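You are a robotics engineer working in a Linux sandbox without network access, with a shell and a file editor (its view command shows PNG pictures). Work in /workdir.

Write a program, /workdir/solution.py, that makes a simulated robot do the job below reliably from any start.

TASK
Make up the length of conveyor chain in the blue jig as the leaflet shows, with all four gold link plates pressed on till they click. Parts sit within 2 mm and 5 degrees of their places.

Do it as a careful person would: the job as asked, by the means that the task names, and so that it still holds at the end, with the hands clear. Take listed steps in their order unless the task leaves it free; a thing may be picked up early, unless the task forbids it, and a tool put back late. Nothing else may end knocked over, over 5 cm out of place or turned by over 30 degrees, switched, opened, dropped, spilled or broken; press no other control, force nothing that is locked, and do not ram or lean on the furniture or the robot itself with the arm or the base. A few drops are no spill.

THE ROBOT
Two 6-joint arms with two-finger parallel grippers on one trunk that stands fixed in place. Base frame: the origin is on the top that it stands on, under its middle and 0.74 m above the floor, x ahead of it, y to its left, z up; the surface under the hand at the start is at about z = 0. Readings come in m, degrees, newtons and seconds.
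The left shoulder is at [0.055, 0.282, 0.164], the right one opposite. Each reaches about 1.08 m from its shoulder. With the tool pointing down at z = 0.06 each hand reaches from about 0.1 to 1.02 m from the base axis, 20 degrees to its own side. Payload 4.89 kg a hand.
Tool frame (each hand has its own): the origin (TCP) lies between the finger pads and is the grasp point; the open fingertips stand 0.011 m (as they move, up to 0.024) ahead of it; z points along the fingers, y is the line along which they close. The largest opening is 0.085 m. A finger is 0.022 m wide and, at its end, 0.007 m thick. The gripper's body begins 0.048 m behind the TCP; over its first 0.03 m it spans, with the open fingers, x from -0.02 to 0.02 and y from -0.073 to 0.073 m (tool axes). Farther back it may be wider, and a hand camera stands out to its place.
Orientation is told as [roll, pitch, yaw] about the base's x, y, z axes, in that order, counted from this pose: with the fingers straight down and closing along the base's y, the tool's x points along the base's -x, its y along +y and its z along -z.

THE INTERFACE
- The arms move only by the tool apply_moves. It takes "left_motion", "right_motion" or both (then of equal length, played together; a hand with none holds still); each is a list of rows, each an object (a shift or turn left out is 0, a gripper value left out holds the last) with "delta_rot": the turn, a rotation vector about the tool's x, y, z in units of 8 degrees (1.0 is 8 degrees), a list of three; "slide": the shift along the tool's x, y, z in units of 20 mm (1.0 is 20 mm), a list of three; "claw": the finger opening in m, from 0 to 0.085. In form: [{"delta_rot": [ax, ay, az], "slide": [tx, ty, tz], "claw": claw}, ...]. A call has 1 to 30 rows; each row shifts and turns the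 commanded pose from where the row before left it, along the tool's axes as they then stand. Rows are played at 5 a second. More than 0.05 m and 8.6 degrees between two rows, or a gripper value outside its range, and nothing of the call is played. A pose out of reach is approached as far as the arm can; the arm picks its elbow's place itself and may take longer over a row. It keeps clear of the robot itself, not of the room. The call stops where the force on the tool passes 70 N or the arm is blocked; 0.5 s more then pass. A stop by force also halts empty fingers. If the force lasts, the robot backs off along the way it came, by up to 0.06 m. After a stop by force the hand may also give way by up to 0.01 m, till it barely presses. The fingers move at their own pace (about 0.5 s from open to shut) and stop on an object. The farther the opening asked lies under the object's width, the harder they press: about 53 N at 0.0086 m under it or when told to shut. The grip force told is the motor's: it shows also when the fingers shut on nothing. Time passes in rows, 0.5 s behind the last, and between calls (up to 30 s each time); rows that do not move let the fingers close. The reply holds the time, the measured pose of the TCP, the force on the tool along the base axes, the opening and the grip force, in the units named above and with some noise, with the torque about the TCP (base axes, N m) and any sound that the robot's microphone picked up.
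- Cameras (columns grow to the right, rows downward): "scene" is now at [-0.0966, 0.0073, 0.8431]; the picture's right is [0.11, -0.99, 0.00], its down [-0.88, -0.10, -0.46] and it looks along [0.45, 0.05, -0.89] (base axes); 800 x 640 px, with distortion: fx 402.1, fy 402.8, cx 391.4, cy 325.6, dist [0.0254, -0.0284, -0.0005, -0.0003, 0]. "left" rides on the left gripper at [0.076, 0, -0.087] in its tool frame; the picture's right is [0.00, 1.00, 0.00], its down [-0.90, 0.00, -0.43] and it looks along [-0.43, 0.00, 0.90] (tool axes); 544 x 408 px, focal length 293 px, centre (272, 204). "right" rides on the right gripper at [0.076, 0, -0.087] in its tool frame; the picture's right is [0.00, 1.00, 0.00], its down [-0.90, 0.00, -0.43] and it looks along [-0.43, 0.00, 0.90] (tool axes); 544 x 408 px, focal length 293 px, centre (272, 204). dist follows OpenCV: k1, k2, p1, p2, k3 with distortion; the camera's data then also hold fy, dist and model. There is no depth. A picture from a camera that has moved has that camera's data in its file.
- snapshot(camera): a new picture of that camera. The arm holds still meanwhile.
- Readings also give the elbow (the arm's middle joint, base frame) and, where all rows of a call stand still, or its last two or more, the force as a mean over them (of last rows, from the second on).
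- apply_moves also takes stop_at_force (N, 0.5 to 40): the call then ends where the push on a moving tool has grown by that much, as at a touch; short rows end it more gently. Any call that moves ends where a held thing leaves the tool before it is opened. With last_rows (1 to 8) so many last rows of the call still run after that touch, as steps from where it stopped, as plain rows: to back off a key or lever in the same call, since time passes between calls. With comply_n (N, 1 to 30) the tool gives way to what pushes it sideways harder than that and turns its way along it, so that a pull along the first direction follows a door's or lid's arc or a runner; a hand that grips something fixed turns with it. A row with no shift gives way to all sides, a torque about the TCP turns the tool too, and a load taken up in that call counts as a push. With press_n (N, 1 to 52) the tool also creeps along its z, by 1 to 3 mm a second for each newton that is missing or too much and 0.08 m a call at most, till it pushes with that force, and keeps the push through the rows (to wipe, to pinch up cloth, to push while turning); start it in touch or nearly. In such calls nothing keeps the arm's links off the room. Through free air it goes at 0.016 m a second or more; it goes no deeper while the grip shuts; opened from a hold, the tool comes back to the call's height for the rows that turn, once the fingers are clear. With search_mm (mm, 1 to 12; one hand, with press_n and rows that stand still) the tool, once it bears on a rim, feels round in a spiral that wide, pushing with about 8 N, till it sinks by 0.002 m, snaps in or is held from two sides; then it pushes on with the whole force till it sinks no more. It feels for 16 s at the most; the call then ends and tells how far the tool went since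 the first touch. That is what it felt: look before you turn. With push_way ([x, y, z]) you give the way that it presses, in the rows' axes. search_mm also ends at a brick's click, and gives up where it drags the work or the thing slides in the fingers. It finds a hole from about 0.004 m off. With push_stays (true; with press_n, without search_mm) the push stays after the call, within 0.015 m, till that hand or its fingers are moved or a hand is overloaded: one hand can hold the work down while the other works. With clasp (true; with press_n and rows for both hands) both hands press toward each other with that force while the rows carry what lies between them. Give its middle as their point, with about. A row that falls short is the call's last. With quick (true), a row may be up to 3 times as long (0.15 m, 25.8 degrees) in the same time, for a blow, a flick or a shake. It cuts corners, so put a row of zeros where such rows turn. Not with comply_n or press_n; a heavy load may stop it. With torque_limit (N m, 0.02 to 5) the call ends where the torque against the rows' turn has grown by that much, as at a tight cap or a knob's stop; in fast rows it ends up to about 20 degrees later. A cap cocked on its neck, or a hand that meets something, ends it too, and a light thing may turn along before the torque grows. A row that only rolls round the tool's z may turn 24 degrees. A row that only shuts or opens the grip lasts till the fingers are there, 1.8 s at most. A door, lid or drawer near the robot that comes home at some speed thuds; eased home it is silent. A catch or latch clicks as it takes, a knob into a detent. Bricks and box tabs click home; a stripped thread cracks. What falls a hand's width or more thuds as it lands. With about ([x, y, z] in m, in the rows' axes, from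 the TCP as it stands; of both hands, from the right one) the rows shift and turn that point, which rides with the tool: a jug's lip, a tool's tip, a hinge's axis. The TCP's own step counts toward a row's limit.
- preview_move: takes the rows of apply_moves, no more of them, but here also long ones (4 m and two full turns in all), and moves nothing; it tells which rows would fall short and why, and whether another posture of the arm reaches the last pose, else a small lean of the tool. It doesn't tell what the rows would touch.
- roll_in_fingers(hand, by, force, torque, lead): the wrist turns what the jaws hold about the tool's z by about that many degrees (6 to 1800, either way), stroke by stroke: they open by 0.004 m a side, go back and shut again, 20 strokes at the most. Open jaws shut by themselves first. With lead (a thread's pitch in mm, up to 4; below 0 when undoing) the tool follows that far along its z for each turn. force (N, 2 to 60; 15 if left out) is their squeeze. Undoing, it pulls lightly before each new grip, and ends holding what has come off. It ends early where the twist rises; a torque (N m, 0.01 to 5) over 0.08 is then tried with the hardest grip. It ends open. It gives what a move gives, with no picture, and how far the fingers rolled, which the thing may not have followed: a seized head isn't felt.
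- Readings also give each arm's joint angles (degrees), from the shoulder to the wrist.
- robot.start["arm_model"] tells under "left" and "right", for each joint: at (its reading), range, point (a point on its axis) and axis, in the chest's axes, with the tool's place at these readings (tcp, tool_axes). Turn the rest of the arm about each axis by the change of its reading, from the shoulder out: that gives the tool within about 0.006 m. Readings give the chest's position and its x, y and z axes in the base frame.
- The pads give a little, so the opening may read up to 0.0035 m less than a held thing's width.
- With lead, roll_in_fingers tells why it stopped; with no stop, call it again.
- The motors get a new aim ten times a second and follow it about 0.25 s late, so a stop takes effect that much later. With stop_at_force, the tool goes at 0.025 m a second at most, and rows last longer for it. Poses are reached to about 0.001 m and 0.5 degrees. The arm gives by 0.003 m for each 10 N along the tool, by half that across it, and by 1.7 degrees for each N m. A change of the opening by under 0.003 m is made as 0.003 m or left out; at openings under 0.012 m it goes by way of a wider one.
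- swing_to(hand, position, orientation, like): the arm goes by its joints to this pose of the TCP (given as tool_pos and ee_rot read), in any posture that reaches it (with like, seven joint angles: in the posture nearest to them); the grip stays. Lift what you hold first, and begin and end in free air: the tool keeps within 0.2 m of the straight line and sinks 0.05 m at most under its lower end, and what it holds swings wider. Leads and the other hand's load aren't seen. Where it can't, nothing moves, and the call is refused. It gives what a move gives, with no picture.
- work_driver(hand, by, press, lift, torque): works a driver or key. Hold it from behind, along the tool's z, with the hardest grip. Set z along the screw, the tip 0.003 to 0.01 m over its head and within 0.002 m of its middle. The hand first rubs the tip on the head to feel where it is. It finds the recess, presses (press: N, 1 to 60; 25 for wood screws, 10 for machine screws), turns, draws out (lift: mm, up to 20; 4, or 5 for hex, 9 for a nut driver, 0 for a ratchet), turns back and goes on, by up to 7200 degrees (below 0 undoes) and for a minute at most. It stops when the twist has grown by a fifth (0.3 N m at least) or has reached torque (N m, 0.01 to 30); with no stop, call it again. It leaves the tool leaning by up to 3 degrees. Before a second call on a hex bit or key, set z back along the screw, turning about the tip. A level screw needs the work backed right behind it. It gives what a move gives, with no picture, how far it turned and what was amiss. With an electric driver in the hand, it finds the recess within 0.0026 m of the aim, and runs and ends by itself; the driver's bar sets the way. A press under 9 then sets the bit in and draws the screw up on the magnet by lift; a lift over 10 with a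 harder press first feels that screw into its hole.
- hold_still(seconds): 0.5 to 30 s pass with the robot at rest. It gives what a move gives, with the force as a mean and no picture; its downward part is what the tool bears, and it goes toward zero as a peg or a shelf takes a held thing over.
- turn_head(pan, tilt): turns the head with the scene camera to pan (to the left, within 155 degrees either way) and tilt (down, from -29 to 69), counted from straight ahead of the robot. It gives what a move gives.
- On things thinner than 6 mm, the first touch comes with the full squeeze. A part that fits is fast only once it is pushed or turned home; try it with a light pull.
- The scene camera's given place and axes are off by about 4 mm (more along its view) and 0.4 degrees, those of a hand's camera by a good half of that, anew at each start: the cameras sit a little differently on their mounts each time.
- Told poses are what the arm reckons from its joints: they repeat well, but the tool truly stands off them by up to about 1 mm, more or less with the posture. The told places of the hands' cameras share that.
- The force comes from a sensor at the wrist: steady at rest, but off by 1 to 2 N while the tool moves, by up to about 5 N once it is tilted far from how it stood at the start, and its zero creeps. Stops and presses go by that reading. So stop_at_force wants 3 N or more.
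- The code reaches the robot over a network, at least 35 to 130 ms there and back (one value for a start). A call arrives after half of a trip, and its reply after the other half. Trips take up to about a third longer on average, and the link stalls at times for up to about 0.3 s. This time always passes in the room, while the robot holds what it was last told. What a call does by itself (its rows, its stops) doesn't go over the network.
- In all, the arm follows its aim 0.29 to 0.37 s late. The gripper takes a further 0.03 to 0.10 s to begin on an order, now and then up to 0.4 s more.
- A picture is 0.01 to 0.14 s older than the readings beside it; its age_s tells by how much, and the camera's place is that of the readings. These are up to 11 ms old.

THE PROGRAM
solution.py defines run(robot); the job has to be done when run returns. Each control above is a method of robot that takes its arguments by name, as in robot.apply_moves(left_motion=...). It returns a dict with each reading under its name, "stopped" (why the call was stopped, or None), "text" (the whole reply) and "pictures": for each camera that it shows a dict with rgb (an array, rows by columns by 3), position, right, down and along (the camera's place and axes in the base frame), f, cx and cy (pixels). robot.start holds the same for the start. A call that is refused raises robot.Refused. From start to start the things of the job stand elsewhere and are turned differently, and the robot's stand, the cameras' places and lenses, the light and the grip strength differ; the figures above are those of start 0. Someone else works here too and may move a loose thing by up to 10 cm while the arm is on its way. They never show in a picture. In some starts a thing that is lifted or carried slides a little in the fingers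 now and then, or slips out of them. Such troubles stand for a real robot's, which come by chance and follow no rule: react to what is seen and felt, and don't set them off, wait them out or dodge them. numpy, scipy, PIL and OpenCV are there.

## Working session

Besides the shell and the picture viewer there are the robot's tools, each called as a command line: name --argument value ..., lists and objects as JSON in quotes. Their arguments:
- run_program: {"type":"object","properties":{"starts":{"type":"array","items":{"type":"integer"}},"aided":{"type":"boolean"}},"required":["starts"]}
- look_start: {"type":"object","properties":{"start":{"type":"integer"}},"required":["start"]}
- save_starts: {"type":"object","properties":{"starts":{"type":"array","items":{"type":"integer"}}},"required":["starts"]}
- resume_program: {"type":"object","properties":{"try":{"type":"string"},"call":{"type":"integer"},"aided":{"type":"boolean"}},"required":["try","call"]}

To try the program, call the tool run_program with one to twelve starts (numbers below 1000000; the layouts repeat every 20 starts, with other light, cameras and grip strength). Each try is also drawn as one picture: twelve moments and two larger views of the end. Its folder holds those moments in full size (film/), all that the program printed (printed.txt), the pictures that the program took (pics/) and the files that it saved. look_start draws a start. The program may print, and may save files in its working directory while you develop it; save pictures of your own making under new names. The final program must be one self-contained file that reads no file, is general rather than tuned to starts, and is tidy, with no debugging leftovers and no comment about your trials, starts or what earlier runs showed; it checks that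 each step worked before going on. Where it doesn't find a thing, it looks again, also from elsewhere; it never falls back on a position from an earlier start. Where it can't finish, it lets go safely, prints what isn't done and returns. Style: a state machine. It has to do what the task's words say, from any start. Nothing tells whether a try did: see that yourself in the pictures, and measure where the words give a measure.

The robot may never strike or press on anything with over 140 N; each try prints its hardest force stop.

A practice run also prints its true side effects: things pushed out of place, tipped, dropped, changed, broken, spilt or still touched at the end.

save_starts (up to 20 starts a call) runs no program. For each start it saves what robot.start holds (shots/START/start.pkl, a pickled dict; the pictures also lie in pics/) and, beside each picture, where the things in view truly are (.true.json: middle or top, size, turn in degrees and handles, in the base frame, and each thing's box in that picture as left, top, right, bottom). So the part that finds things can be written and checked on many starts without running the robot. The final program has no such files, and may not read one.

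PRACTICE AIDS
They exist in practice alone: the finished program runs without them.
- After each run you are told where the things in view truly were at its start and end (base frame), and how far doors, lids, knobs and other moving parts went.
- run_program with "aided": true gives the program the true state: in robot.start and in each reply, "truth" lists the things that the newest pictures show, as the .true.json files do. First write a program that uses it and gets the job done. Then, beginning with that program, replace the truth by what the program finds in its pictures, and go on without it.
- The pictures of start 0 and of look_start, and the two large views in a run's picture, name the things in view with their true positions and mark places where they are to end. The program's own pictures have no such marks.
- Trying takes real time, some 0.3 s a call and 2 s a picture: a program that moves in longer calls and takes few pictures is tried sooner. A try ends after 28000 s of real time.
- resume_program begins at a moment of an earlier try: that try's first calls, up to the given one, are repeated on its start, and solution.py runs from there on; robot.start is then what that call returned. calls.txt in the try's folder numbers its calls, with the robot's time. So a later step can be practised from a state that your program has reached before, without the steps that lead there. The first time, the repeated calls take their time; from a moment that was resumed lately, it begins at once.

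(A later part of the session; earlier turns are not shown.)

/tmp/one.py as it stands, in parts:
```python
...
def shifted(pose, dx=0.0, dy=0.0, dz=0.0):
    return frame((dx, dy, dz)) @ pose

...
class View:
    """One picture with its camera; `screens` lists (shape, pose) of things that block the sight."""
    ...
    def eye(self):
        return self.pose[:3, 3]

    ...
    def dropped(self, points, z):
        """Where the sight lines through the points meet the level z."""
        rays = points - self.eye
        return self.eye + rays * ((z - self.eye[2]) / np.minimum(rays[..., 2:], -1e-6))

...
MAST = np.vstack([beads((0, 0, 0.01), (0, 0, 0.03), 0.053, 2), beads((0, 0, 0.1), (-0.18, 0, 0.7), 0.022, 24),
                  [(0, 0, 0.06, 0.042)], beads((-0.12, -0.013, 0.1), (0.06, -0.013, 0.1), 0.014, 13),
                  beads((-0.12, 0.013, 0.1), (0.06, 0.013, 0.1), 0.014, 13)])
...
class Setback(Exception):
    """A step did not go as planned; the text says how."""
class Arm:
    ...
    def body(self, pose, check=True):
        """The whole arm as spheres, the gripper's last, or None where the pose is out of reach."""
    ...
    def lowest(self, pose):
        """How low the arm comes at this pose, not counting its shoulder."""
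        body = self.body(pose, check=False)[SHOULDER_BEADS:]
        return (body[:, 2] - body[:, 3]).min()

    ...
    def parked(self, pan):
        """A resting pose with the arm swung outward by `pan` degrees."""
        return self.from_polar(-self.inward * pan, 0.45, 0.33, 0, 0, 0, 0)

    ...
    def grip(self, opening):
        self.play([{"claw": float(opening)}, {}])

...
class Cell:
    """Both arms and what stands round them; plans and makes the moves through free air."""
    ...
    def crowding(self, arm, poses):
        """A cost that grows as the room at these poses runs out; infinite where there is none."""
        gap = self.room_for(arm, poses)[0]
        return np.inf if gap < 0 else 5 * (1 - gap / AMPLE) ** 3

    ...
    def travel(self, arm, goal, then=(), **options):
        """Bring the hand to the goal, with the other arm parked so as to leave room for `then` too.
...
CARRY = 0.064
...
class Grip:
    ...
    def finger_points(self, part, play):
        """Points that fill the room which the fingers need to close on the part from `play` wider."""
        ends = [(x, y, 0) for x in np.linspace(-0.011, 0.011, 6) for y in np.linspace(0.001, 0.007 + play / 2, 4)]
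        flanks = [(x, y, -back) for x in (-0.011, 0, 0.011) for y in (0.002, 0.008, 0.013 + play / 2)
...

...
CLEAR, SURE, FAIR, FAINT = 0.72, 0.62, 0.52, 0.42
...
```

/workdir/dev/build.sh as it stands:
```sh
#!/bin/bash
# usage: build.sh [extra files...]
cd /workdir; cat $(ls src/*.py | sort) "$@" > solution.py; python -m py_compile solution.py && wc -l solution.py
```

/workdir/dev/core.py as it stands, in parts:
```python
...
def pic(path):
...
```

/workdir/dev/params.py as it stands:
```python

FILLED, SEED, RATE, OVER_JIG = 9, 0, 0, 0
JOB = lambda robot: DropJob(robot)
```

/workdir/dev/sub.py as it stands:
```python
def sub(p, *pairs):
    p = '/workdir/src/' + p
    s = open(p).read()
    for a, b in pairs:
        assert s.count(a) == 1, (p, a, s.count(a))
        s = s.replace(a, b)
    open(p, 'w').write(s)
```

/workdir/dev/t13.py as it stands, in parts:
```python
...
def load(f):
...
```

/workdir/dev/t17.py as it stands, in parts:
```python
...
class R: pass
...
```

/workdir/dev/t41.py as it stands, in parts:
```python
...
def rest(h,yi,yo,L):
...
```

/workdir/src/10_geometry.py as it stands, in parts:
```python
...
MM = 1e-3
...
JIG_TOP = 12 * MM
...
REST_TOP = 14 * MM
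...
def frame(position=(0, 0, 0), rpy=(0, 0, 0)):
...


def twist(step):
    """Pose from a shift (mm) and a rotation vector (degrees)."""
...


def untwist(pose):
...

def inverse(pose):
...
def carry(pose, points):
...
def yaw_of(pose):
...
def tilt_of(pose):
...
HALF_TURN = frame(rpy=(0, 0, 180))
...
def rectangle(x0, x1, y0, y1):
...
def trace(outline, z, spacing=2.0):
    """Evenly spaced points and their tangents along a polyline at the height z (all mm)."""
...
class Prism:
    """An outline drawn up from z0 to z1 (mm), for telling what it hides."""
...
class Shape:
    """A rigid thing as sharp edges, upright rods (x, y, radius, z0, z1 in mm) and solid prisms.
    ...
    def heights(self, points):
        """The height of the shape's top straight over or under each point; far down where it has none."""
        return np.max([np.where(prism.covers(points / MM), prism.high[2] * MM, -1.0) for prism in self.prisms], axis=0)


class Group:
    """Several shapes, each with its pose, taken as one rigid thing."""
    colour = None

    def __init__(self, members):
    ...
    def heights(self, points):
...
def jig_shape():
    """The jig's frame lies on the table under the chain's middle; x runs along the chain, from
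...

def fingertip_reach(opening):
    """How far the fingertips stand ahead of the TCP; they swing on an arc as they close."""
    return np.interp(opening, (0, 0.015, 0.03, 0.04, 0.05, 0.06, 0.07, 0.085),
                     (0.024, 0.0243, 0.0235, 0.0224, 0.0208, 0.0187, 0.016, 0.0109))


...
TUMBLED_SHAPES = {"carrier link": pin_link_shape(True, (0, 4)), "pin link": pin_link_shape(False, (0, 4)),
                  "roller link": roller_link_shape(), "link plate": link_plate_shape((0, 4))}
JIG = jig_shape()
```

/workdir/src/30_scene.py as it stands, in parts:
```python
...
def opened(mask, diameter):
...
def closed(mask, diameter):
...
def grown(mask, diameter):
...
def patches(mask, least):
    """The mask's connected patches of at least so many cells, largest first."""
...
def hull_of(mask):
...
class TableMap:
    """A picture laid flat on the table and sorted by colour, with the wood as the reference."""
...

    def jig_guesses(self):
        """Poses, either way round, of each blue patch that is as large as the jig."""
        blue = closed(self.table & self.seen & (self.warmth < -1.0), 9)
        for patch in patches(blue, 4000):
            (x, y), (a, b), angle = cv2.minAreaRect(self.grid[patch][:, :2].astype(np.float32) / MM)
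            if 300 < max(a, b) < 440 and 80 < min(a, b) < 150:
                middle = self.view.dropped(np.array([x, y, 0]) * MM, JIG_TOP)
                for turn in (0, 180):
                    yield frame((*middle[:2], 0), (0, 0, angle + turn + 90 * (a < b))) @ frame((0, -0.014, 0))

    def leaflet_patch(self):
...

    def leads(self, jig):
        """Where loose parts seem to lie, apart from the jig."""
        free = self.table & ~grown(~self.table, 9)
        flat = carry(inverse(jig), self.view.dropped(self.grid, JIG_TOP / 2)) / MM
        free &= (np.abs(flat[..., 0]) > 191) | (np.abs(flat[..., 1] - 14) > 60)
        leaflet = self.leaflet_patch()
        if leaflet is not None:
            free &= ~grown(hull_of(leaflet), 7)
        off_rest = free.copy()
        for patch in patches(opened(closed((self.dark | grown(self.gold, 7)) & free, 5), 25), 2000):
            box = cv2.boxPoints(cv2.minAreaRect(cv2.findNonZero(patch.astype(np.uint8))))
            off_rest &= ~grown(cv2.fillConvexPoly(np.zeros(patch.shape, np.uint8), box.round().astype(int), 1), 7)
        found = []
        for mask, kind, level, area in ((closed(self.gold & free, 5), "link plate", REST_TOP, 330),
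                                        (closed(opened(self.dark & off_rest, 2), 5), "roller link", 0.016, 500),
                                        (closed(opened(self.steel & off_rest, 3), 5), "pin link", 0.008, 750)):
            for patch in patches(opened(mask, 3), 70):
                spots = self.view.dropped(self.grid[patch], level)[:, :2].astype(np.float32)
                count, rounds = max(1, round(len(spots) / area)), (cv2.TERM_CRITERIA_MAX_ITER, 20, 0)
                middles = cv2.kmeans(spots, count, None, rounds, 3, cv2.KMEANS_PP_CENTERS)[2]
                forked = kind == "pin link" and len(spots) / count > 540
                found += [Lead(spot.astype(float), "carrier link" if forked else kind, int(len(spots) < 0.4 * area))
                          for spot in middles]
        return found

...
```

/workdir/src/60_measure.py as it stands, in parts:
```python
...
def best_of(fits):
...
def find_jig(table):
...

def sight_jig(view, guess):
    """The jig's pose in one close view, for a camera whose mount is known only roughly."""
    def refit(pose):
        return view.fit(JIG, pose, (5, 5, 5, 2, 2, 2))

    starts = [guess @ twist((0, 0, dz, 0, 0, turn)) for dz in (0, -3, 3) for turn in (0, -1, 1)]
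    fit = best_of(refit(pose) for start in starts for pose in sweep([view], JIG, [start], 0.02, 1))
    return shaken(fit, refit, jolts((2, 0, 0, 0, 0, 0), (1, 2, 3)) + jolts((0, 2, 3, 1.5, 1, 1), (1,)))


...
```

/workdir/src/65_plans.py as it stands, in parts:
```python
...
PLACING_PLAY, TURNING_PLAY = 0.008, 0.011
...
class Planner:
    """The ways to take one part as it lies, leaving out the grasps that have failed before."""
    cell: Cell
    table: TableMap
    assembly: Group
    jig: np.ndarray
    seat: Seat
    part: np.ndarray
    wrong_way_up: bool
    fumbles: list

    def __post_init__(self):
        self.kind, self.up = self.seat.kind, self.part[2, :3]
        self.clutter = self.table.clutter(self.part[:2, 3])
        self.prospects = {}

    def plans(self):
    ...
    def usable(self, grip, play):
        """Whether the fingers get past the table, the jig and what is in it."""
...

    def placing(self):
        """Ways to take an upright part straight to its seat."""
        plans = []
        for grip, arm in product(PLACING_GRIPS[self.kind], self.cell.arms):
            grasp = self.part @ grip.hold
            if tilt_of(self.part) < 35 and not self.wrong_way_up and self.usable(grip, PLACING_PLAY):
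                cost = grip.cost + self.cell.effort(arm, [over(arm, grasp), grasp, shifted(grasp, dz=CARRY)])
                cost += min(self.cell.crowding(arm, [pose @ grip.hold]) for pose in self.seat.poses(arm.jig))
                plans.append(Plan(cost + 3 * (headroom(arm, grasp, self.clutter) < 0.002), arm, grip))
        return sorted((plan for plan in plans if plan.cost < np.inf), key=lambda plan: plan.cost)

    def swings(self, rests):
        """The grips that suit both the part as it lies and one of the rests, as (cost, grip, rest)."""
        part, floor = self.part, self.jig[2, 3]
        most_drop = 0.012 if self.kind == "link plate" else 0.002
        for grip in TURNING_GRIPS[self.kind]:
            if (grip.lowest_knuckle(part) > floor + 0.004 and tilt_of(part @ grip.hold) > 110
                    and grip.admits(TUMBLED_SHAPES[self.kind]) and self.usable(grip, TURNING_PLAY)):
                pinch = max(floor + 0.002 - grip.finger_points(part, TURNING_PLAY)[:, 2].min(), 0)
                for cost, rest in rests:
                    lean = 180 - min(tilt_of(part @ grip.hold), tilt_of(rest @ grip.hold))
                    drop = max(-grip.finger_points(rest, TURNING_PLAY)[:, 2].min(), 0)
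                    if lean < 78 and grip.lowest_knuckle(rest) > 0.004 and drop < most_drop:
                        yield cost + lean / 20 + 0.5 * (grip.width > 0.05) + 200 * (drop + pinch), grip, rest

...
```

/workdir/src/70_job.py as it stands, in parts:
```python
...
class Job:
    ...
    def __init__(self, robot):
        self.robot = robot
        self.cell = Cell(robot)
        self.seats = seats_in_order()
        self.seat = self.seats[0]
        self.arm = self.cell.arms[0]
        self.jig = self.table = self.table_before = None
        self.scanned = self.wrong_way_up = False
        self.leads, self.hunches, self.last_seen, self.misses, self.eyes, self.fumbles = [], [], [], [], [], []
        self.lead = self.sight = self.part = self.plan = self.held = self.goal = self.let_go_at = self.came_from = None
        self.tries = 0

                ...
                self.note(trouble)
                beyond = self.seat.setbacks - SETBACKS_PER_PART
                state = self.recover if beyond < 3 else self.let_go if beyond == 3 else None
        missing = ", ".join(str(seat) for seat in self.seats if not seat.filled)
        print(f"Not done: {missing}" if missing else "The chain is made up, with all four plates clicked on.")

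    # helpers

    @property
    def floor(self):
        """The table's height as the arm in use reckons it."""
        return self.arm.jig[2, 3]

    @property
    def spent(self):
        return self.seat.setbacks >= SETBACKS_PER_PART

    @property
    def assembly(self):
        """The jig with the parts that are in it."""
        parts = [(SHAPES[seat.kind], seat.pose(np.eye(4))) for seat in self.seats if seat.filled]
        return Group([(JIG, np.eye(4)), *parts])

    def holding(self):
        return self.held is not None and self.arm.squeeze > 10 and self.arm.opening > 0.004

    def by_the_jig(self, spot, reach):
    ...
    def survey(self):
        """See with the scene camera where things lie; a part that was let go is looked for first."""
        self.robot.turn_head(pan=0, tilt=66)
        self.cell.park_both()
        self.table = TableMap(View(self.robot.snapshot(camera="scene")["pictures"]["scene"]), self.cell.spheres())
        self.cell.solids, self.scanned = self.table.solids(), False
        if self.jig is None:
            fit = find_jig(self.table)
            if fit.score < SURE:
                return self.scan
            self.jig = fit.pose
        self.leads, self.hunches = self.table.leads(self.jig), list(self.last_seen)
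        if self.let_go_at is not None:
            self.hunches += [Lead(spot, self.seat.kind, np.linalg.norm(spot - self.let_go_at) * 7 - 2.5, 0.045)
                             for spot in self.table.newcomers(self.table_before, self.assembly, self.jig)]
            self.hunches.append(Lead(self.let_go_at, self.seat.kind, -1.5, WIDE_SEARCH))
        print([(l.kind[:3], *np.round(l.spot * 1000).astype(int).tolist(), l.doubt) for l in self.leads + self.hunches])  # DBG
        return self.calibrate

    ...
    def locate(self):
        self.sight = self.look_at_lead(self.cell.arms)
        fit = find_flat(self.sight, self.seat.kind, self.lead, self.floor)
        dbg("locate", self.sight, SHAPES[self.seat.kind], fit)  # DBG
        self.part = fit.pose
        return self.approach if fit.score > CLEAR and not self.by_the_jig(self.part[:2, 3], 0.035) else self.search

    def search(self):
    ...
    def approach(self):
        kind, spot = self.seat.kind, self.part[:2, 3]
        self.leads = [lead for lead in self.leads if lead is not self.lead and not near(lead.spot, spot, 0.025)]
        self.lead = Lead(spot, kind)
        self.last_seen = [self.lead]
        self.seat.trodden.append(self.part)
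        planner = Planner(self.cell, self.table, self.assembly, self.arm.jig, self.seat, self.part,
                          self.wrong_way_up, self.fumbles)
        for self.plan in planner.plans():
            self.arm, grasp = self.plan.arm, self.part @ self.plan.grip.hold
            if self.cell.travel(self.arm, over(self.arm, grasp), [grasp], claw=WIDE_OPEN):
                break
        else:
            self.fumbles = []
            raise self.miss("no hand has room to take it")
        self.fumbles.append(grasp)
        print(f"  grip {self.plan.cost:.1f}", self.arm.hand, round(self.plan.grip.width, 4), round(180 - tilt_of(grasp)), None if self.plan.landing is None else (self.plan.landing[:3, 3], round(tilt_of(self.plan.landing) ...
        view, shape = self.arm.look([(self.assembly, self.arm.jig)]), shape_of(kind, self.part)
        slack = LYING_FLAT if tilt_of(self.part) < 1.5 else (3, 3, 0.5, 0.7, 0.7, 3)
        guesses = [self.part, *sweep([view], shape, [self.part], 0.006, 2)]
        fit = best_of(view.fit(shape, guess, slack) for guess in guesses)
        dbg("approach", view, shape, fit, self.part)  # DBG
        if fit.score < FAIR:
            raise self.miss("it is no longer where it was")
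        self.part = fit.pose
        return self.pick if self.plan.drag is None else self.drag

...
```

```bash
cd /workdir; grep "^  T\|locate score\|gripped" runs/050_start309/log.txt | cut -c1-150
```

```text
  #11 locate score 0.98 n 116 at [475.31  71.82  13.13] yaw -177.1 tilt 0.0 
  T 2 [0.031] [477.   72.5  85.9] 0.0312 [0.1 0.1 0.1] ([0.479, -0.015, 0.007], -87.0)
  T 3 [] [475.9  72.5  77.5] 0.0312 [ 1.1 -0.2 -0.3] ([0.479, -0.015, 0.007], -87.0)
  T 3 [] [476.2  70.9  69.6] 0.0312 [-0.1 -0.2 -0.2] ([0.479, -0.015, 0.007], -87.0)
  T 7 [] [474.6  72.5  41.5] 0.0312 [0.7 0.1 0. ] ([0.479, -0.015, 0.007], -87.0)
  T 8 [] [474.8  71.4  36.5] 0.0312 [-0.5 -0.6  3. ] ([0.479, -0.015, 0.007], -87.0)
  T 2 [0.002999999999999999] [475.2  71.5  37.1] 0.0216 [ 1.5 -0.8  4.3] ([0.479, -0.011, 0.007], -87.0)
  gripped 0.0216 42.3 [ 0.26  0.38  0.17 -0.11  0.09  0.1 ]
  T 4 [] [474.2  71.4  87. ] 0.0216 [ 0.   0.7 -0.7] ([0.479, -0.011, 0.007], -87.0)
  #15 locate score 0.98 n 116 at [477.82  15.83  13.21] yaw -177.2 tilt 0.0 
  T 2 [0.031] [477.3  16.1  85. ] 0.0312 [ 0.8 -0.2  0.1] ([0.479, -0.011, 0.007], -87.0)
  T 3 [] [477.4  16.   76.9] 0.0312 [0.4 0.  0. ] ([0.479, -0.011, 0.007], -87.0)
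  T 3 [] [477.6  16.2  68.7] 0.0312 [ 0.   0.1 -0.3] ([0.479, -0.011, 0.007], -87.0)
  T 7 [] [477.3  15.9  41.4] 0.0312 [0.3 0.4 0. ] ([0.479, -0.011, 0.007], -87.0)
  T 8 [] [477.5  15.9  36.7] 0.0312 [0.3 0.6 2.1] ([0.479, -0.011, 0.007], -87.0)
  T 2 [0.002999999999999999] [478.   16.1  37.3] 0.0216 [ 2.8 -0.4  4.2] ([0.48, -0.007, 0.007], -87.0)
  gripped 0.0216 44.8 [-0.37  0.04  0.13  0.1   0.    0.17]
  T 4 [] [476.9  15.9  86.1] 0.0216 [ 0.4  0.1 -0.8] ([0.48, -0.007, 0.007], -87.0)
  #19 locate score 0.98 n 116 at [481.02 -39.73  13.21] yaw -177.2 tilt 0.0 
  T 2 [0.031] [480.5 -39.8  85.9] 0.0312 [ 0.6  0.2 -0.3] ([0.48, -0.007, 0.007], -87.0)
  T 3 [] [480.4 -40.   77.7] 0.0312 [ 0.3  0.1 -0.2] ([0.48, -0.007, 0.007], -87.0)
  T 3 [] [480.5 -40.1  68.8] 0.0312 [ 0.   0.  -0.8] ([0.48, -0.007, 0.007], -87.0)
  T 7 [] [480.5 -39.9  41.2] 0.0312 [-0.1  0.4 -0.1] ([0.48, -0.007, 0.007], -87.0)
  T 8 [] [480.1 -40.1  36.6] 0.0312 [0.2 0.2 0.3] ([0.48, -0.007, 0.007], -87.0)
  T 2 [0.002999999999999999] [480.4 -40.3  37.4] 0.022 [ 0.6 -1.1  1.7] ([0.48, -0.001, 0.007], -87.0)
  gripped 0.022 44.9 [ 0.42 -0.67  0.04  0.01 -0.1   0.02]
  T 4 [] [480.4 -40.   87.2] 0.022 [ 0.1  0.  -1. ] ([0.48, -0.001, 0.007], -87.0)
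  #23 locate score 0.99 n 116 at [483.54 -90.12  13.24] yaw -177.2 tilt 0.0 
  T 2 [0.031] [482.8 -90.7  84.5] 0.0316 [0.5 0.2 0.3] ([0.48, -0.001, 0.007], -87.0)
  T 3 [] [482.9 -90.5  76.3] 0.0316 [ 0.5 -0.7 -0.2] ([0.48, -0.001, 0.007], -87.0)
  T 3 [] [482.7 -90.5  69.5] 0.0316 [-0.1  0.7 -0.2] ([0.48, -0.001, 0.007], -87.0)
  T 7 [] [484.2 -90.5  42.6] 0.0316 [ 0.7  0.  -0.7] ([0.48, -0.001, 0.007], -87.0)
  T 9 [] [483.5 -91.2  36.5] 0.0316 [ 0.  -0.8  0.2] ([0.48, -0.001, 0.007], -87.0)
  T 2 [0.002999999999999999] [483.5 -91.   37.5] 0.022 [-0.1  0.9  2.2] ([0.48, -0.007, 0.007], -87.0)
  gripped 0.022 45.0 [-0.14 -0.66 -0.15  0.21  0.09 -0.22]
  T 4 [] [482.8 -91.3  87.6] 0.022 [ 1.  -0.2 -0.5] ([0.48, -0.007, 0.007], -87.0)
```

```bash
cd /workdir/dev; python - <<'E'
from sub import sub
sub('10_geometry.py',
('''def fingertip_reach(opening):''','''def plate_rest_shape():
    """A slab with two ribs along it. They are drawn a little low, since fingertips may touch them."""
    slab, ribs = rectangle(-115, 115, -36, 36), rectangle(-110, 110, -9, 9)
    return Shape([trace(slab, z, 4) for z in (0, 5)], (), [Prism(slab, 0, 5), Prism(ribs, 5, REST_TOP / MM - 2)])


def fingertip_reach(opening):'''),
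('JIG = jig_shape()\n','JIG, PLATE_REST = jig_shape(), plate_rest_shape()\n'))
sub('30_scene.py',
('''    def jig_guesses(self):
        """Poses, either way round, of each blue patch that is as large as the jig."""
        blue = closed(self.table & self.seen & (self.warmth < -1.0), 9)
        for patch in patches(blue, 4000):
            (x, y), (a, b), angle = cv2.minAreaRect(self.grid[patch][:, :2].astype(np.float32) / MM)
            if 300 < max(a, b) < 440 and 80 < min(a, b) < 150:
                middle = self.view.dropped(np.array([x, y, 0]) * MM, JIG_TOP)
                for turn in (0, 180):
                    yield frame((*middle[:2], 0), (0, 0, angle + turn + 90 * (a < b))) @ frame((0, -0.014, 0))
''','''    def oblong(self, patch, level):
        """The pose, length and width (mm) of the oblong round a patch that shows a face at this level."""
        (x, y), (a, b), angle = cv2.minAreaRect(self.grid[patch][:, :2].astype(np.float32) / MM)
        middle = self.view.dropped(np.array([x, y, 0]) * MM, level)
        return frame((*middle[:2], 0), (0, 0, angle + 90 * (a < b))), max(a, b), min(a, b)

    def jig_guesses(self):
        """Poses, either way round, of each blue patch that is as large as the jig."""
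        for patch in patches(closed(self.table & self.seen & (self.warmth < -1.0), 9), 4000):
            pose, length, width = self.oblong(patch, JIG_TOP)
            if 300 < length < 440 and 80 < width < 150:
                yield from (pose @ turn @ frame((0, -0.014, 0)) for turn in (np.eye(4), HALF_TURN))
'''),
('''    def leads(self, jig):
        """Where loose parts seem to lie, apart from the jig."""
        free = self.table & ~grown(~self.table, 9)
        flat = carry(inverse(jig), self.view.dropped(self.grid, JIG_TOP / 2)) / MM
        free &= (np.abs(flat[..., 0]) > 191) | (np.abs(flat[..., 1] - 14) > 60)
        leaflet = self.leaflet_patch()
        if leaflet is not None:
            free &= ~grown(hull_of(leaflet), 7)
        off_rest = free.copy()
        for patch in patches(opened(closed((self.dark | grown(self.gold, 7)) & free, 5), 25), 2000):
''','''    def open_ground(self, jig):
        """The table, but for its rim, the jig and the leaflet."""
        free = self.table & ~grown(~self.table, 9)
        flat = carry(inverse(jig), self.view.dropped(self.grid, JIG_TOP / 2)) / MM
        free &= (np.abs(flat[..., 0]) > 191) | (np.abs(flat[..., 1] - 14) > 60)
        leaflet = self.leaflet_patch()
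        return free if leaflet is None else free & ~grown(hull_of(leaflet), 7)

    def rest_patches(self, jig):
        """The dark patches that are as large as the plate rest."""
        return patches(opened(closed((self.dark | grown(self.gold, 7)) & self.open_ground(jig), 5), 25), 2000)

    def leads(self, jig):
        """Where loose parts seem to lie, apart from the jig."""
        free = self.open_ground(jig)
        off_rest = free.copy()
        for patch in self.rest_patches(jig):
'''))
sub('60_measure.py',
('''def sight_jig(view, guess):''','''def find_plate_rest(table, jig):
    guesses = (table.oblong(patch, 0.003)[0] for patch in table.rest_patches(jig))
    return best_of(table.view.fit(PLATE_REST, guess @ twist((dx, dy, 0, 0, 0, 0)), (10, 10, 0.5, 0.2, 0.2, 5))
                   for guess in guesses for dx, dy in product((-10, 0, 10), (-6, 0, 6)))


def sight_jig(view, guess):'''))
E
cd ..; cat > dev/t42.py <<'E'
exec(open('/workdir/dev/t17.py').read().split("if __name__")[0])
T={0:(.487,.063,-93,.31,.04),1:(.467,-.022,-83,.31,.04),2:(.446,-.047,-88,.31,-.06),3:(.463,.041,-82,.31,-.06),4:(.43,.171,-95,.26,.14),5:(.463,.077,-101,.31,.04),6:(.491,-.006,-98,.31,.04),7:(.478,.112,-91,.31,.04),8:(.469,-.021,-104,.31,.04),9:(.479,-.015,-87,.31,.04),10:(.438,-.044,-90,.26,-.01),11:(.435,-.108,-95,.26,-.06)}
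r=R(); r.start=pickle.load(open('/workdir/shots/0/start.pkl','rb')); cell=Cell(r)
for a in cell.arms: a.aim=a.parked(150)
sph=np.vstack([MAST]+[a.body(a.aim,check=False) for a in cell.arms])+(0,0,0,.01)
for run in sorted(glob.glob('runs/049_*')+glob.glob('runs/044_*')+glob.glob('runs/046_*')):
    n=int(run.split('start')[1])%20
    if n not in T: continue
    fs=sorted(glob.glob(run+'/pics/*_scene.png'))[1:]; jig=None; out=[]
    for f in fs[:1]+fs[1:][-2:]:
        table=TableMap(View(pic(f)),sph)
        if jig is None: jig=find_jig(table).pose
        fit=find_plate_rest(table,jig)
        true=frame((T[n][3],T[n][4],0),(0,0,-90))@inverse(jig)@fit.pose
        e=untwist(inverse(frame((*T[n][:2],0),(0,0,T[n][2])))@true); yaw=(yaw_of(true)-T[n][2]+90)%180-90
        out.append(f"{fit.score:.2f} {e[0]:.1f} {e[1]:.1f} {yaw:.1f}")
    print(run[5:],' | '.join(out),flush=True)
E
OMP_NUM_THREADS=1 OPENBLAS_NUM_THREADS=1 python dev/t42.py
```

```text
044_start200 0.63 -0.2 1.3 -0.0 | 0.62 -0.4 1.0 -0.1 | 0.63 -0.4 1.1 -0.0
044_start201 0.64 -0.1 0.7 0.4 | 0.63 -4.6 1.0 0.2 | 0.63 -4.6 1.0 0.2
044_start202 0.70 0.4 -1.5 -0.1 | 0.70 0.3 -1.5 -0.1 | 0.70 0.2 -1.3 -0.1
044_start203 0.56 -2.3 0.9 -0.4
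044_start204 0.60 0.8 1.3 -0.4 | 0.60 1.0 1.3 -0.5 | 0.57 4.4 1.6 -0.4
044_start205 0.69 -0.1 0.1 0.5 | 0.68 -0.1 0.1 0.5 | 0.69 7.3 0.5 0.4
044_start206 0.67 -1.1 -0.1 0.3 | 0.68 -1.1 -0.1 0.3 | 0.67 -1.1 -0.1 0.3
044_start207 0.66 0.2 0.1 0.3 | 0.66 0.2 0.1 0.3
044_start208 0.61 0.9 1.9 -0.0 | 0.59 5.1 2.4 -0.2
044_start209 0.60 1.1 2.5 0.0
044_start210 0.65 -0.1 -0.3 -0.2
044_start211 0.62 1.0 -0.0 0.2 | 0.62 1.0 -0.0 0.2
046_start1 0.63 0.7 1.3 0.0 | 0.63 0.8 1.3 0.1 | 0.63 -1.8 1.5 0.1
046_start10 0.59 -12.9 2.5 -0.0 | 0.55 -6.4 3.4 -0.2 | 0.54 5.1 3.7 -0.2
046_start3 0.60 0.5 0.9 -0.5 | 0.61 -1.6 -1.6 -1.2 | 0.60 -11.3 0.3 -1.2
046_start6 0.65 -0.8 -0.8 0.4 | 0.66 -0.8 -0.8 0.4 | 0.65 -0.8 -0.7 0.4
046_start8 0.68 0.7 -0.2 -0.1 | 0.68 3.0 0.2 -0.1 | 0.67 -6.7 0.4 -0.0
049_start300 0.53 -0.1 2.4 0.1 | 0.53 -0.1 2.4 0.0
049_start301 0.65 0.0 1.0 0.0 | 0.63 -11.3 3.0 0.3 | 0.64 8.3 -3.9 0.2
049_start302 0.64 0.2 -0.4 -0.3
049_start303 0.68 0.6 -0.4 -0.2
049_start304 0.62 0.8 0.5 -0.1 | 0.62 0.8 0.4 -0.0 | 0.62 0.8 0.4 -0.0
049_start305 0.52 1.8 2.9 0.5 | 0.53 -4.4 2.8 0.6
049_start306 0.67 -0.4 -0.0 0.1 | 0.66 -0.4 -0.1 0.1
049_start307 0.67 0.0 -0.6 0.2 | 0.67 0.0 -0.5 0.2
049_start308 0.66 -1.0 -1.1 -0.1 | 0.67 -1.0 -1.1 -0.1
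049_start309 0.56 16.7 2.8 0.1
049_start310 0.55 -2.7 2.3 -0.4 | 0.55 -2.6 2.3 -0.4
049_start311 0.57 0.9 0.9 0.2 | 0.58 0.8 0.9 0.2
```

```bash
cd /workdir/dev; python - <<'E'
from sub import sub
sub('10_geometry.py',
('''    """A slab with two ribs along it. They are drawn a little low, since fingertips may touch them."""
    slab, ribs = rectangle(-115, 115, -36, 36), rectangle(-110, 110, -9, 9)
    return Shape([trace(slab, z, 4) for z in (0, 5)], (), [Prism(slab, 0, 5), Prism(ribs, 5, REST_TOP / MM - 2)])
''','''    """A slab with a pair of ribs along it, drawn a little low, since fingertips may touch them."""
    slab, ribs = rectangle(-116, 116, -37, 37), rectangle(-110, 110, -9, 9)
    return Shape([trace(slab, 3.5, 4)], (), [Prism(slab, 0, 3.5), Prism(ribs, 3.5, REST_TOP / MM - 3)])
'''))
sub('65_plans.py',
('''    jig: np.ndarray
    seat: Seat
''','''    jig: np.ndarray
    plate_rest: np.ndarray
    seat: Seat
'''),
('''    def placing(self):
''','''    def hindrance(self, grip, play):
        """A cost for fingers that would come down on the plate rest, whose place is known less well."""
        return 30 * PLATE_REST.contains(carry(inverse(self.plate_rest), grip.finger_points(self.part, play))).mean()

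    def placing(self):
'''),
('''            if tilt_of(self.part) < 35 and not self.wrong_way_up and self.usable(grip, PLACING_PLAY):
''','''            if (tilt_of(self.part) < 35 and not self.wrong_way_up
                    and self.usable(grip, PLACING_PLAY) and self.hindrance(grip, PLACING_PLAY) < 1):
'''),
('''                for cost, rest in rests:
                    lean''','''                own = self.hindrance(grip, TURNING_PLAY) + 0.5 * (grip.width > 0.05) + 200 * pinch
                for cost, rest in rests:
                    lean'''),
('yield cost + lean / 20 + 0.5 * (grip.width > 0.05) + 200 * (drop + pinch), grip, rest','yield cost + own + lean / 20 + 200 * drop, grip, rest'))
sub('10_geometry.py',
('''for prism in self.prisms], axis=0)


class Group:''','''for prism in self.prisms], axis=0)

    def contains(self, points):
        return points[:, 2] < self.heights(points)


class Group:'''))
sub('70_job.py',
('self.jig = self.table = self.table_before = None','self.jig = self.rest_on_jig = self.table = self.table_before = None'),
('''    def holding(self):
''','''    @property
    def plate_rest(self):
        """The plate rest's pose as the arm in use reckons it."""
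        return self.arm.jig @ self.rest_on_jig

    def holding(self):
'''),
('''            self.jig = fit.pose
        self.leads, self.hunches =''','''            self.jig = fit.pose
        self.rest_on_jig = inverse(self.jig) @ find_plate_rest(self.table, self.jig).pose
        self.leads, self.hunches ='''),
('''        return self.approach if fit.score > CLEAR and not self.by_the_jig(self.part[:2, 3], 0.035) else self.search
''','''        underside = carry(inverse(self.plate_rest) @ fit.pose, TUMBLED_SHAPES[self.seat.kind].sharp[:, :3])
        may_lean = self.by_the_jig(fit.pose[:2, 3], 0.035) or PLATE_REST.contains(underside).any()
        return self.approach if fit.score > CLEAR and not may_lean else self.search
'''),
('''self.assembly, self.arm.jig, self.seat, self.part,
                          self.wrong_way_up''','''self.assembly, self.arm.jig, self.plate_rest, self.seat,
                          self.part, self.wrong_way_up'''))
E
cd ..; sed -i 's/underside/points/g' src/70_job.py; OMP_NUM_THREADS=1 OPENBLAS_NUM_THREADS=1 python dev/t42.py | cut -c1-60
```

```text
044_start200 0.79 -0.7 0.3 -0.1 | 0.78 -0.7 0.1 -0.0 | 0.79 
044_start201 0.82 0.2 0.1 0.4 | 0.82 -4.2 0.2 0.2 | 0.82 -4.
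044_start202 0.85 0.3 -1.9 0.0 | 0.85 0.3 -2.0 0.0 | 0.87 0.
044_start203 0.75 -0.9 -0.2 -0.4
044_start204 0.84 -0.2 0.6 -0.4 | 0.84 -0.1 0.6 -0.4 | 0.82 
044_start205 0.85 -0.2 -0.7 0.5 | 0.85 -0.1 -0.7 0.5 | 0.88 
044_start206 0.83 -1.3 -1.1 0.2 | 0.83 -1.4 -1.1 0.2 | 0.83 
044_start207 0.81 -0.2 -0.9 0.3 | 0.82 -0.2 -0.9 0.2
044_start208 0.79 0.5 0.9 -0.1 | 0.79 4.4 2.2 -0.7
044_start209 0.80 0.2 1.5 -0.1
044_start210 0.85 -0.1 -1.2 -0.2
044_start211 0.83 1.2 -0.8 0.1 | 0.83 1.2 -0.8 0.1
046_start1 0.78 1.1 0.3 0.1 | 0.78 1.1 0.2 0.2 | 0.81 -1.6 0
046_start10 0.76 0.1 1.5 0.2 | 0.77 6.3 2.6 -0.5 | 0.79 7.0 
046_start3 0.76 0.6 -0.2 -0.5 | 0.73 -1.6 -2.7 -1.1 | 0.87 -
046_start6 0.80 -0.9 -1.7 0.4 | 0.81 -0.9 -1.8 0.3 | 0.81 -1
046_start8 0.85 0.3 -0.9 -0.1 | 0.87 2.7 -0.5 -0.2 | 0.90 -7
049_start300 0.65 -1.3 1.5 -0.2 | 0.65 -1.2 1.5 -0.2
049_start301 0.82 0.1 0.1 0.0 | 0.88 -10.9 2.5 0.3 | 0.87 8.
049_start302 0.85 0.6 -1.2 -0.4
049_start303 0.81 0.7 -1.1 -0.0
049_start304 0.87 0.3 -0.2 -0.1 | 0.86 0.3 -0.2 -0.1 | 0.86 
049_start305 0.64 0.0 1.9 0.6 | 0.64 -1.5 1.8 0.7
049_start306 0.82 -0.6 -0.9 0.2 | 0.82 -0.6 -1.0 0.1
049_start307 0.83 -0.3 -1.4 0.1 | 0.83 -0.3 -1.4 0.2
049_start308 0.82 -2.2 -1.9 -0.1 | 0.82 -2.2 -1.8 -0.1
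049_start309 0.66 1.2 1.6 -0.0
049_start310 0.79 -0.6 1.2 -0.3 | 0.79 -0.5 1.2 -0.3
049_start311 0.78 1.5 -0.1 0.2 | 0.78 1.4 -0.1 0.3
```

```bash
cd /workdir; cat > dev/m_rest2.py <<'E'

class DropJob(Job):
    def __init__(self, robot):
        super().__init__(robot)
        self.rng = np.random.default_rng(int(abs(sum(robot.start["left_tool_pos"]) + robot.start["pictures"]["scene"]["f"]) * 1e4) + SEED)
        self.dropped = set()

    def bring(self):
        key = (self.seat.kind, self.seat.number)
        first = key not in self.dropped
        self.dropped.add(key)
        if not first or self.rng.random() > (1 if self.seat.kind == "link plate" else RATE):
            return super().bring()
        r, arm = self.rng, self.arm
        for _ in range(20):
            part = self.plate_rest @ frame((r.uniform(-.11, .11), 0, CARRY - .002), (0, 0, r.uniform(0, 360)))
            part = shifted(part, dx=-r.uniform(0, .06))
            tool = part @ inverse(self.held)
            if arm.lowest(tool) > .05 and self.cell.crowding(arm, [tool]) < .1 and self.cell.travel(arm, tool):
                break
        print("  DROP", self.seat, (inverse(self.plate_rest) @ part)[:3, 3] / MM, round(yaw_of(part)))
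        arm.grip(.085)
        raise Setback("test drop")


def run(robot):
    import contextlib
    with open("log.txt", "w") as log, contextlib.redirect_stdout(log):
        DropJob(robot).run()
    print("".join(l[:70].rstrip() + "\n" for l in open("log.txt") if not l.startswith(("  ", "[", "calib", "LOST")) and "test drop" not in l and "set down" not in l)[-900:])
E
echo -e "\nSEED, RATE = 1, 0.1" > dev/params.py; dev/build.sh dev/dbg.py dev/params.py dev/m_rest2.py
```

```text
2094 solution.py
```

run_program --starts '[2,5,7,14,17]' --aided true

```text
start 2: the program ran to its end; ended at 1221 s after 721 calls; force stops 0; side effects: none; picture: runs/051_start2/film.png
truly, at the start (base frame, m): roller link middle [0.524, 0.293, 0.014], turned -9.0 degrees; roller link middle [0.144, -0.082, 0.014], turned 171.0 degrees; roller link middle [0.238, 0.055, 0.014], turned 126.0 degrees; roller link middle [0.314, 0.3, 0.014], turned 158.0 degrees; roller link middle [0.488, 0.169, 0.014], turned 61.0 degrees; carrier link middle [0.375, -0.268, 0.02], turned 94.0 degrees; pin link middle [0.459, -0.299, 0.02], turned 86.0 degrees; carrier link middle [0.322, -0.401, 0.02], turned 60.0 degrees; pin link middle [0.244, -0.132, 0.02], turned 77.0 degrees; link plate middle [0.443, 0.04, 0.016], turned 2.0 degrees; link plate middle [0.445, -0.018, 0.016], turned 2.0 degrees; link plate middle [0.447, -0.076, 0.016], turned 2.0 degrees; link plate middle [0.449, -0.134, 0.016], turned 2.0 degrees; leaflet middle [0.647, -0.054, 0.133], turned -92.0 degrees; plate rest middle [0.446, -0.047, 0.007], turned -88.0 degrees
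truly, at the end (base frame, m): roller link middle [0.31, -0.187, 0.03], turned -91.0 degrees; roller link middle [0.311, 0.004, 0.03], turned -90.0 degrees; roller link middle [0.31, 0.067, 0.03], turned 90.0 degrees; roller link middle [0.311, -0.123, 0.03], turned 90.0 degrees; roller link middle [0.31, -0.059, 0.03], turned 90.0 degrees; carrier link middle [0.333, 0.036, 0.032], turned -90.0 degrees; pin link middle [0.311, -0.155, 0.032], turned 90.0 degrees; carrier link middle [0.333, -0.091, 0.032], turned -90.0 degrees; pin link middle [0.311, -0.028, 0.032], turned 90.0 degrees; link plate middle [0.311, 0.036, 0.047], turned -90.0 degrees; link plate middle [0.311, -0.028, 0.047], turned 90.0 degrees; link plate middle [0.311, -0.155, 0.047], turned -90.0 degrees; link plate middle [0.31, -0.091, 0.047], turned -90.0 degrees
link plate 1: drawn aside, to be taken from there
link plate 1: the fingers met something on the way down
link plate 4: the fingers met something on the way down
link plate 4: the fingers met something on the way down
link plate 4: it does not lie where it seemed to
The chain is made up, with all four plates clicked on.

start 5: the program ran to its end; ended at 886 s after 498 calls; force stops 0; side effects: none; picture: runs/051_start5/film.png
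truly, at the start (base frame, m): roller link middle [0.24, 0.053, 0.014], turned 128.0 degrees; roller link middle [0.21, 0.187, 0.014], turned -152.0 degrees; roller link middle [0.473, 0.255, 0.014], turned -148.0 degrees; roller link middle [0.148, 0.253, 0.014], turned 13.0 degrees; roller link middle [0.388, 0.488, 0.014], turned -87.0 degrees; carrier link middle [0.364, -0.254, 0.02], turned -168.0 degrees; pin link middle [0.202, -0.307, 0.02], turned 122.0 degrees; pin link middle [0.207, -0.081, 0.02], turned -28.0 degrees; link plate middle [0.479, 0.162, 0.016], turned -11.0 degrees; link plate middle [0.468, 0.105, 0.016], turned -11.0 degrees; link plate middle [0.458, 0.048, 0.016], turned -11.0 degrees; link plate middle [0.447, -0.009, 0.016], turned -11.0 degrees; leaflet middle [0.667, 0.052, 0.133], turned -88.0 degrees; plate rest middle [0.463, 0.077, 0.007], turned -101.0 degrees
truly, at the end (base frame, m): roller link middle [0.24, 0.053, 0.014], turned 128.0 degrees; roller link middle [0.416, 0.358, 0.014], turned -90.0 degrees; roller link middle [0.473, 0.255, 0.014], turned -148.0 degrees; roller link middle [0.148, 0.253, 0.014], turned 13.0 degrees; roller link middle [0.388, 0.488, 0.014], turned -87.0 degrees; carrier link middle [0.333, 0.136, 0.032], turned -89.0 degrees; pin link middle [0.31, -0.055, 0.032], turned 91.0 degrees; carrier link middle [0.333, 0.009, 0.032], turned -90.0 degrees; pin link middle [0.311, 0.072, 0.032], turned -90.0 degrees; link plate middle [0.479, 0.162, 0.016], turned -10.0 degrees; link plate middle [0.469, 0.105, 0.016], turned -10.0 degrees; link plate middle [0.458, 0.048, 0.016], turned -10.0 degrees; link plate middle [0.325, 0.149, 0.021], turned -89.0 degrees
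carrier link 2: it does not lie where it seemed to
roller link 1: it did not go in
roller link 1: it did not go in
roller link 1: it did not go in
roller link 1: it did not go in
roller link 1: it did not go in
roller link 1: it did not go in
roller link 1: it did not go in
roller link 1: it did not go in
roller link 1: it did not go in
roller link 1: it did not go in
roller link 1: it did not go in
roller link 1: it did not go in
roller link 1: it did not go in
roller link 1: it did not go in
roller link 1: it did not go in
Not done: roller link 1, roller link 2, roller link 3, roller link 4,

start 7: the program ran to its end; ended at 1318 s after 772 calls; force stops 0; side effects: none; picture: runs/051_start7/film.png
truly, at the start (base frame, m): roller link middle [0.369, 0.454, 0.014], turned -90.0 degrees; roller link middle [0.137, 0.167, 0.014], turned -9.0 degrees; roller link middle [0.357, 0.298, 0.014], turned -122.0 degrees; roller link middle [0.186, 0.245, 0.014], turned 70.0 degrees; roller link middle [0.418, 0.311, 0.014], turned -105.0 degrees; carrier link middle [0.188, -0.038, 0.02], turned 155.0 degrees; pin link middle [0.417, -0.278, 0.02], turned -161.0 degrees; carrier link middle [0.287, -0.222, 0.02], turned 155.0 degrees; pin link middle [0.416, -0.419, 0.02], turned -155.0 degrees; link plate middle [0.479, 0.199, 0.016], turned -1.0 degrees; link plate middle [0.478, 0.141, 0.016], turned -1.0 degrees; link plate middle [0.478, 0.083, 0.016], turned -1.0 degrees; link plate middle [0.477, 0.025, 0.016], turned -1.0 degrees; leaflet middle [0.646, 0.114, 0.133], turned -85.0 degrees; plate rest middle [0.478, 0.112, 0.007], turned -91.0 degrees
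truly, at the end (base frame, m): roller link middle [0.31, -0.087, 0.03], turned 89.0 degrees; roller link middle [0.311, 0.104, 0.03], turned -90.0 degrees; roller link middle [0.31, 0.167, 0.03], turned -90.0 degrees; roller link middle [0.31, 0.04, 0.03], turned 90.0 degrees; roller link middle [0.31, -0.023, 0.03], turned -90.0 degrees; carrier link middle [0.333, 0.135, 0.032], turned -90.0 degrees; pin link middle [0.31, 0.072, 0.032], turned -90.0 degrees; carrier link middle [0.333, 0.008, 0.032], turned -90.0 degrees; pin link middle [0.311, -0.055, 0.032], turned -90.0 degrees; link plate middle [0.311, -0.055, 0.047], turned -90.0 degrees; link plate middle [0.311, 0.008, 0.047], turned -90.0 degrees; link plate middle [0.31, 0.135, 0.047], turned 90.0 degrees; link plate middle [0.31, 0.072, 0.047], turned -90.0 degrees
link plate 2: the fingers did not get hold of it
link plate 2: it does not lie where it seemed to
link plate 3: the fingers did not get hold of it
link plate 3: stopped in row 3 (right hand): the held thing left the t
link plate 3: the fingers did not get hold of it
link plate 3: it does not lie where it seemed to
link plate 4: it has not clicked
The chain is made up, with all four plates clicked on.

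start 14: the program ran to its end; ended at 1729 s after 930 calls; force stops 0; side effects: none; picture: runs/051_start14/film.png
truly, at the start (base frame, m): roller link middle [0.341, 0.261, 0.014], turned -81.0 degrees; roller link middle [0.448, 0.194, 0.014], turned 10.0 degrees; roller link middle [0.333, 0.397, 0.014], turned -61.0 degrees; roller link middle [0.155, 0.29, 0.014], turned -43.0 degrees; roller link middle [0.179, 0.068, 0.014], turned -110.0 degrees; carrier link middle [0.202, -0.12, 0.02], turned 12.0 degrees; pin link middle [0.276, -0.318, 0.02], turned -145.0 degrees; carrier link middle [0.167, -0.352, 0.02], turned 70.0 degrees; pin link middle [0.431, -0.239, 0.02], turned -83.0 degrees; link plate middle [0.502, 0.057, 0.016], turned -13.0 degrees; link plate middle [0.489, 0.001, 0.016], turned -13.0 degrees; link plate middle [0.476, -0.056, 0.016], turned -13.0 degrees; link plate middle [0.462, -0.112, 0.016], turned -13.0 degrees; leaflet middle [0.688, -0.033, 0.133], turned -95.0 degrees; plate rest middle [0.482, -0.027, 0.007], turned -103.0 degrees
truly, at the end (base frame, m): roller link middle [0.31, -0.06, 0.03], turned -91.0 degrees; roller link middle [0.31, 0.003, 0.03], turned -89.0 degrees; roller link middle [0.31, -0.187, 0.03], turned -91.0 degrees; roller link middle [0.31, -0.124, 0.03], turned -90.0 degrees; roller link middle [0.31, 0.067, 0.03], turned -90.0 degrees; carrier link middle [0.333, 0.035, 0.032], turned -90.0 degrees; pin link middle [0.311, -0.155, 0.032], turned -90.0 degrees; carrier link middle [0.333, -0.092, 0.032], turned -90.0 degrees; pin link middle [0.311, -0.028, 0.032], turned -90.0 degrees; link plate middle [0.311, -0.155, 0.047], turned -90.0 degrees; link plate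 middle [0.31, -0.092, 0.047], turned 90.0 degrees; link plate middle [0.311, -0.028, 0.047], turned -90.0 degrees; link plate middle [0.31, 0.035, 0.047], turned -90.0 degrees
roller link 1: it does not lie where it seemed to
link plate 1: the fingers did not get hold of it
link plate 1: stopped in row 3 (right hand): the held thing left the t
link plate 2: the fingers stopped short of it
link plate 2: the fingers did not get hold of it
link plate 3: the fingers did not get hold of it
link plate 3: the fingers did not get hold of it
link plate 3: the fingers did not get hold of it
link plate 3: the fingers stopped short of it
link plate 3: the fingers met something on the way down
link plate 3: the fingers stopped short of it
link plate 3: the fingers met something on the way down
The chain is made up, with all four plates clicked on.

start 17: the program ran to its end; ended at 1278 s after 749 calls; force stops 0; side effects: none; picture: runs/051_start17/film.png
truly, at the start (base frame, m): roller link middle [0.21, 0.093, 0.014], turned -49.0 degrees; roller link middle [0.526, 0.123, 0.014], turned 87.0 degrees; roller link middle [0.435, 0.284, 0.014], turned 170.0 degrees; roller link middle [0.115, 0.062, 0.014], turned -140.0 degrees; roller link middle [0.224, 0.246, 0.014], turned -22.0 degrees; carrier link middle [0.249, -0.286, 0.02], turned 14.0 degrees; pin link middle [0.201, -0.199, 0.02], turned 138.0 degrees; carrier link middle [0.486, -0.209, 0.02], turned 11.0 degrees; pin link middle [0.214, -0.114, 0.02], turned -140.0 degrees; link plate middle [0.451, 0.16, 0.016], turned 1.0 degrees; link plate middle [0.452, 0.102, 0.016], turned 1.0 degrees; link plate middle [0.452, 0.044, 0.016], turned 1.0 degrees; link plate middle [0.453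, -0.014, 0.016], turned 1.0 degrees; leaflet middle [0.676, 0.068, 0.133], turned -96.0 degrees; plate rest middle [0.452, 0.073, 0.007], turned -89.0 degrees
truly, at the end (base frame, m): roller link middle [0.31, 0.104, 0.03], turned -89.0 degrees; roller link middle [0.31, -0.023, 0.03], turned 90.0 degrees; roller link middle [0.31, -0.087, 0.03], turned 89.0 degrees; roller link middle [0.311, 0.041, 0.03], turned 90.0 degrees; roller link middle [0.31, 0.167, 0.03], turned 91.0 degrees; carrier link middle [0.333, 0.136, 0.032], turned -90.0 degrees; pin link middle [0.311, -0.055, 0.032], turned 90.0 degrees; carrier link middle [0.333, 0.009, 0.032], turned -90.0 degrees; pin link middle [0.311, 0.072, 0.032], turned -90.0 degrees; link plate middle [0.31, 0.136, 0.047], turned 90.0 degrees; link plate middle [0.311, 0.072, 0.047], turned -90.0 degrees; link plate middle [0.311, 0.009, 0.047], turned -90.0 degrees; link plate middle [0.311, -0.055, 0.047], turned -90.0 degrees
carrier link 1: it does not lie where it seemed to
link plate 2: the fingers did not get hold of it
link plate 4: it has not clicked
The chain is made up, with all four plates clicked on.
```

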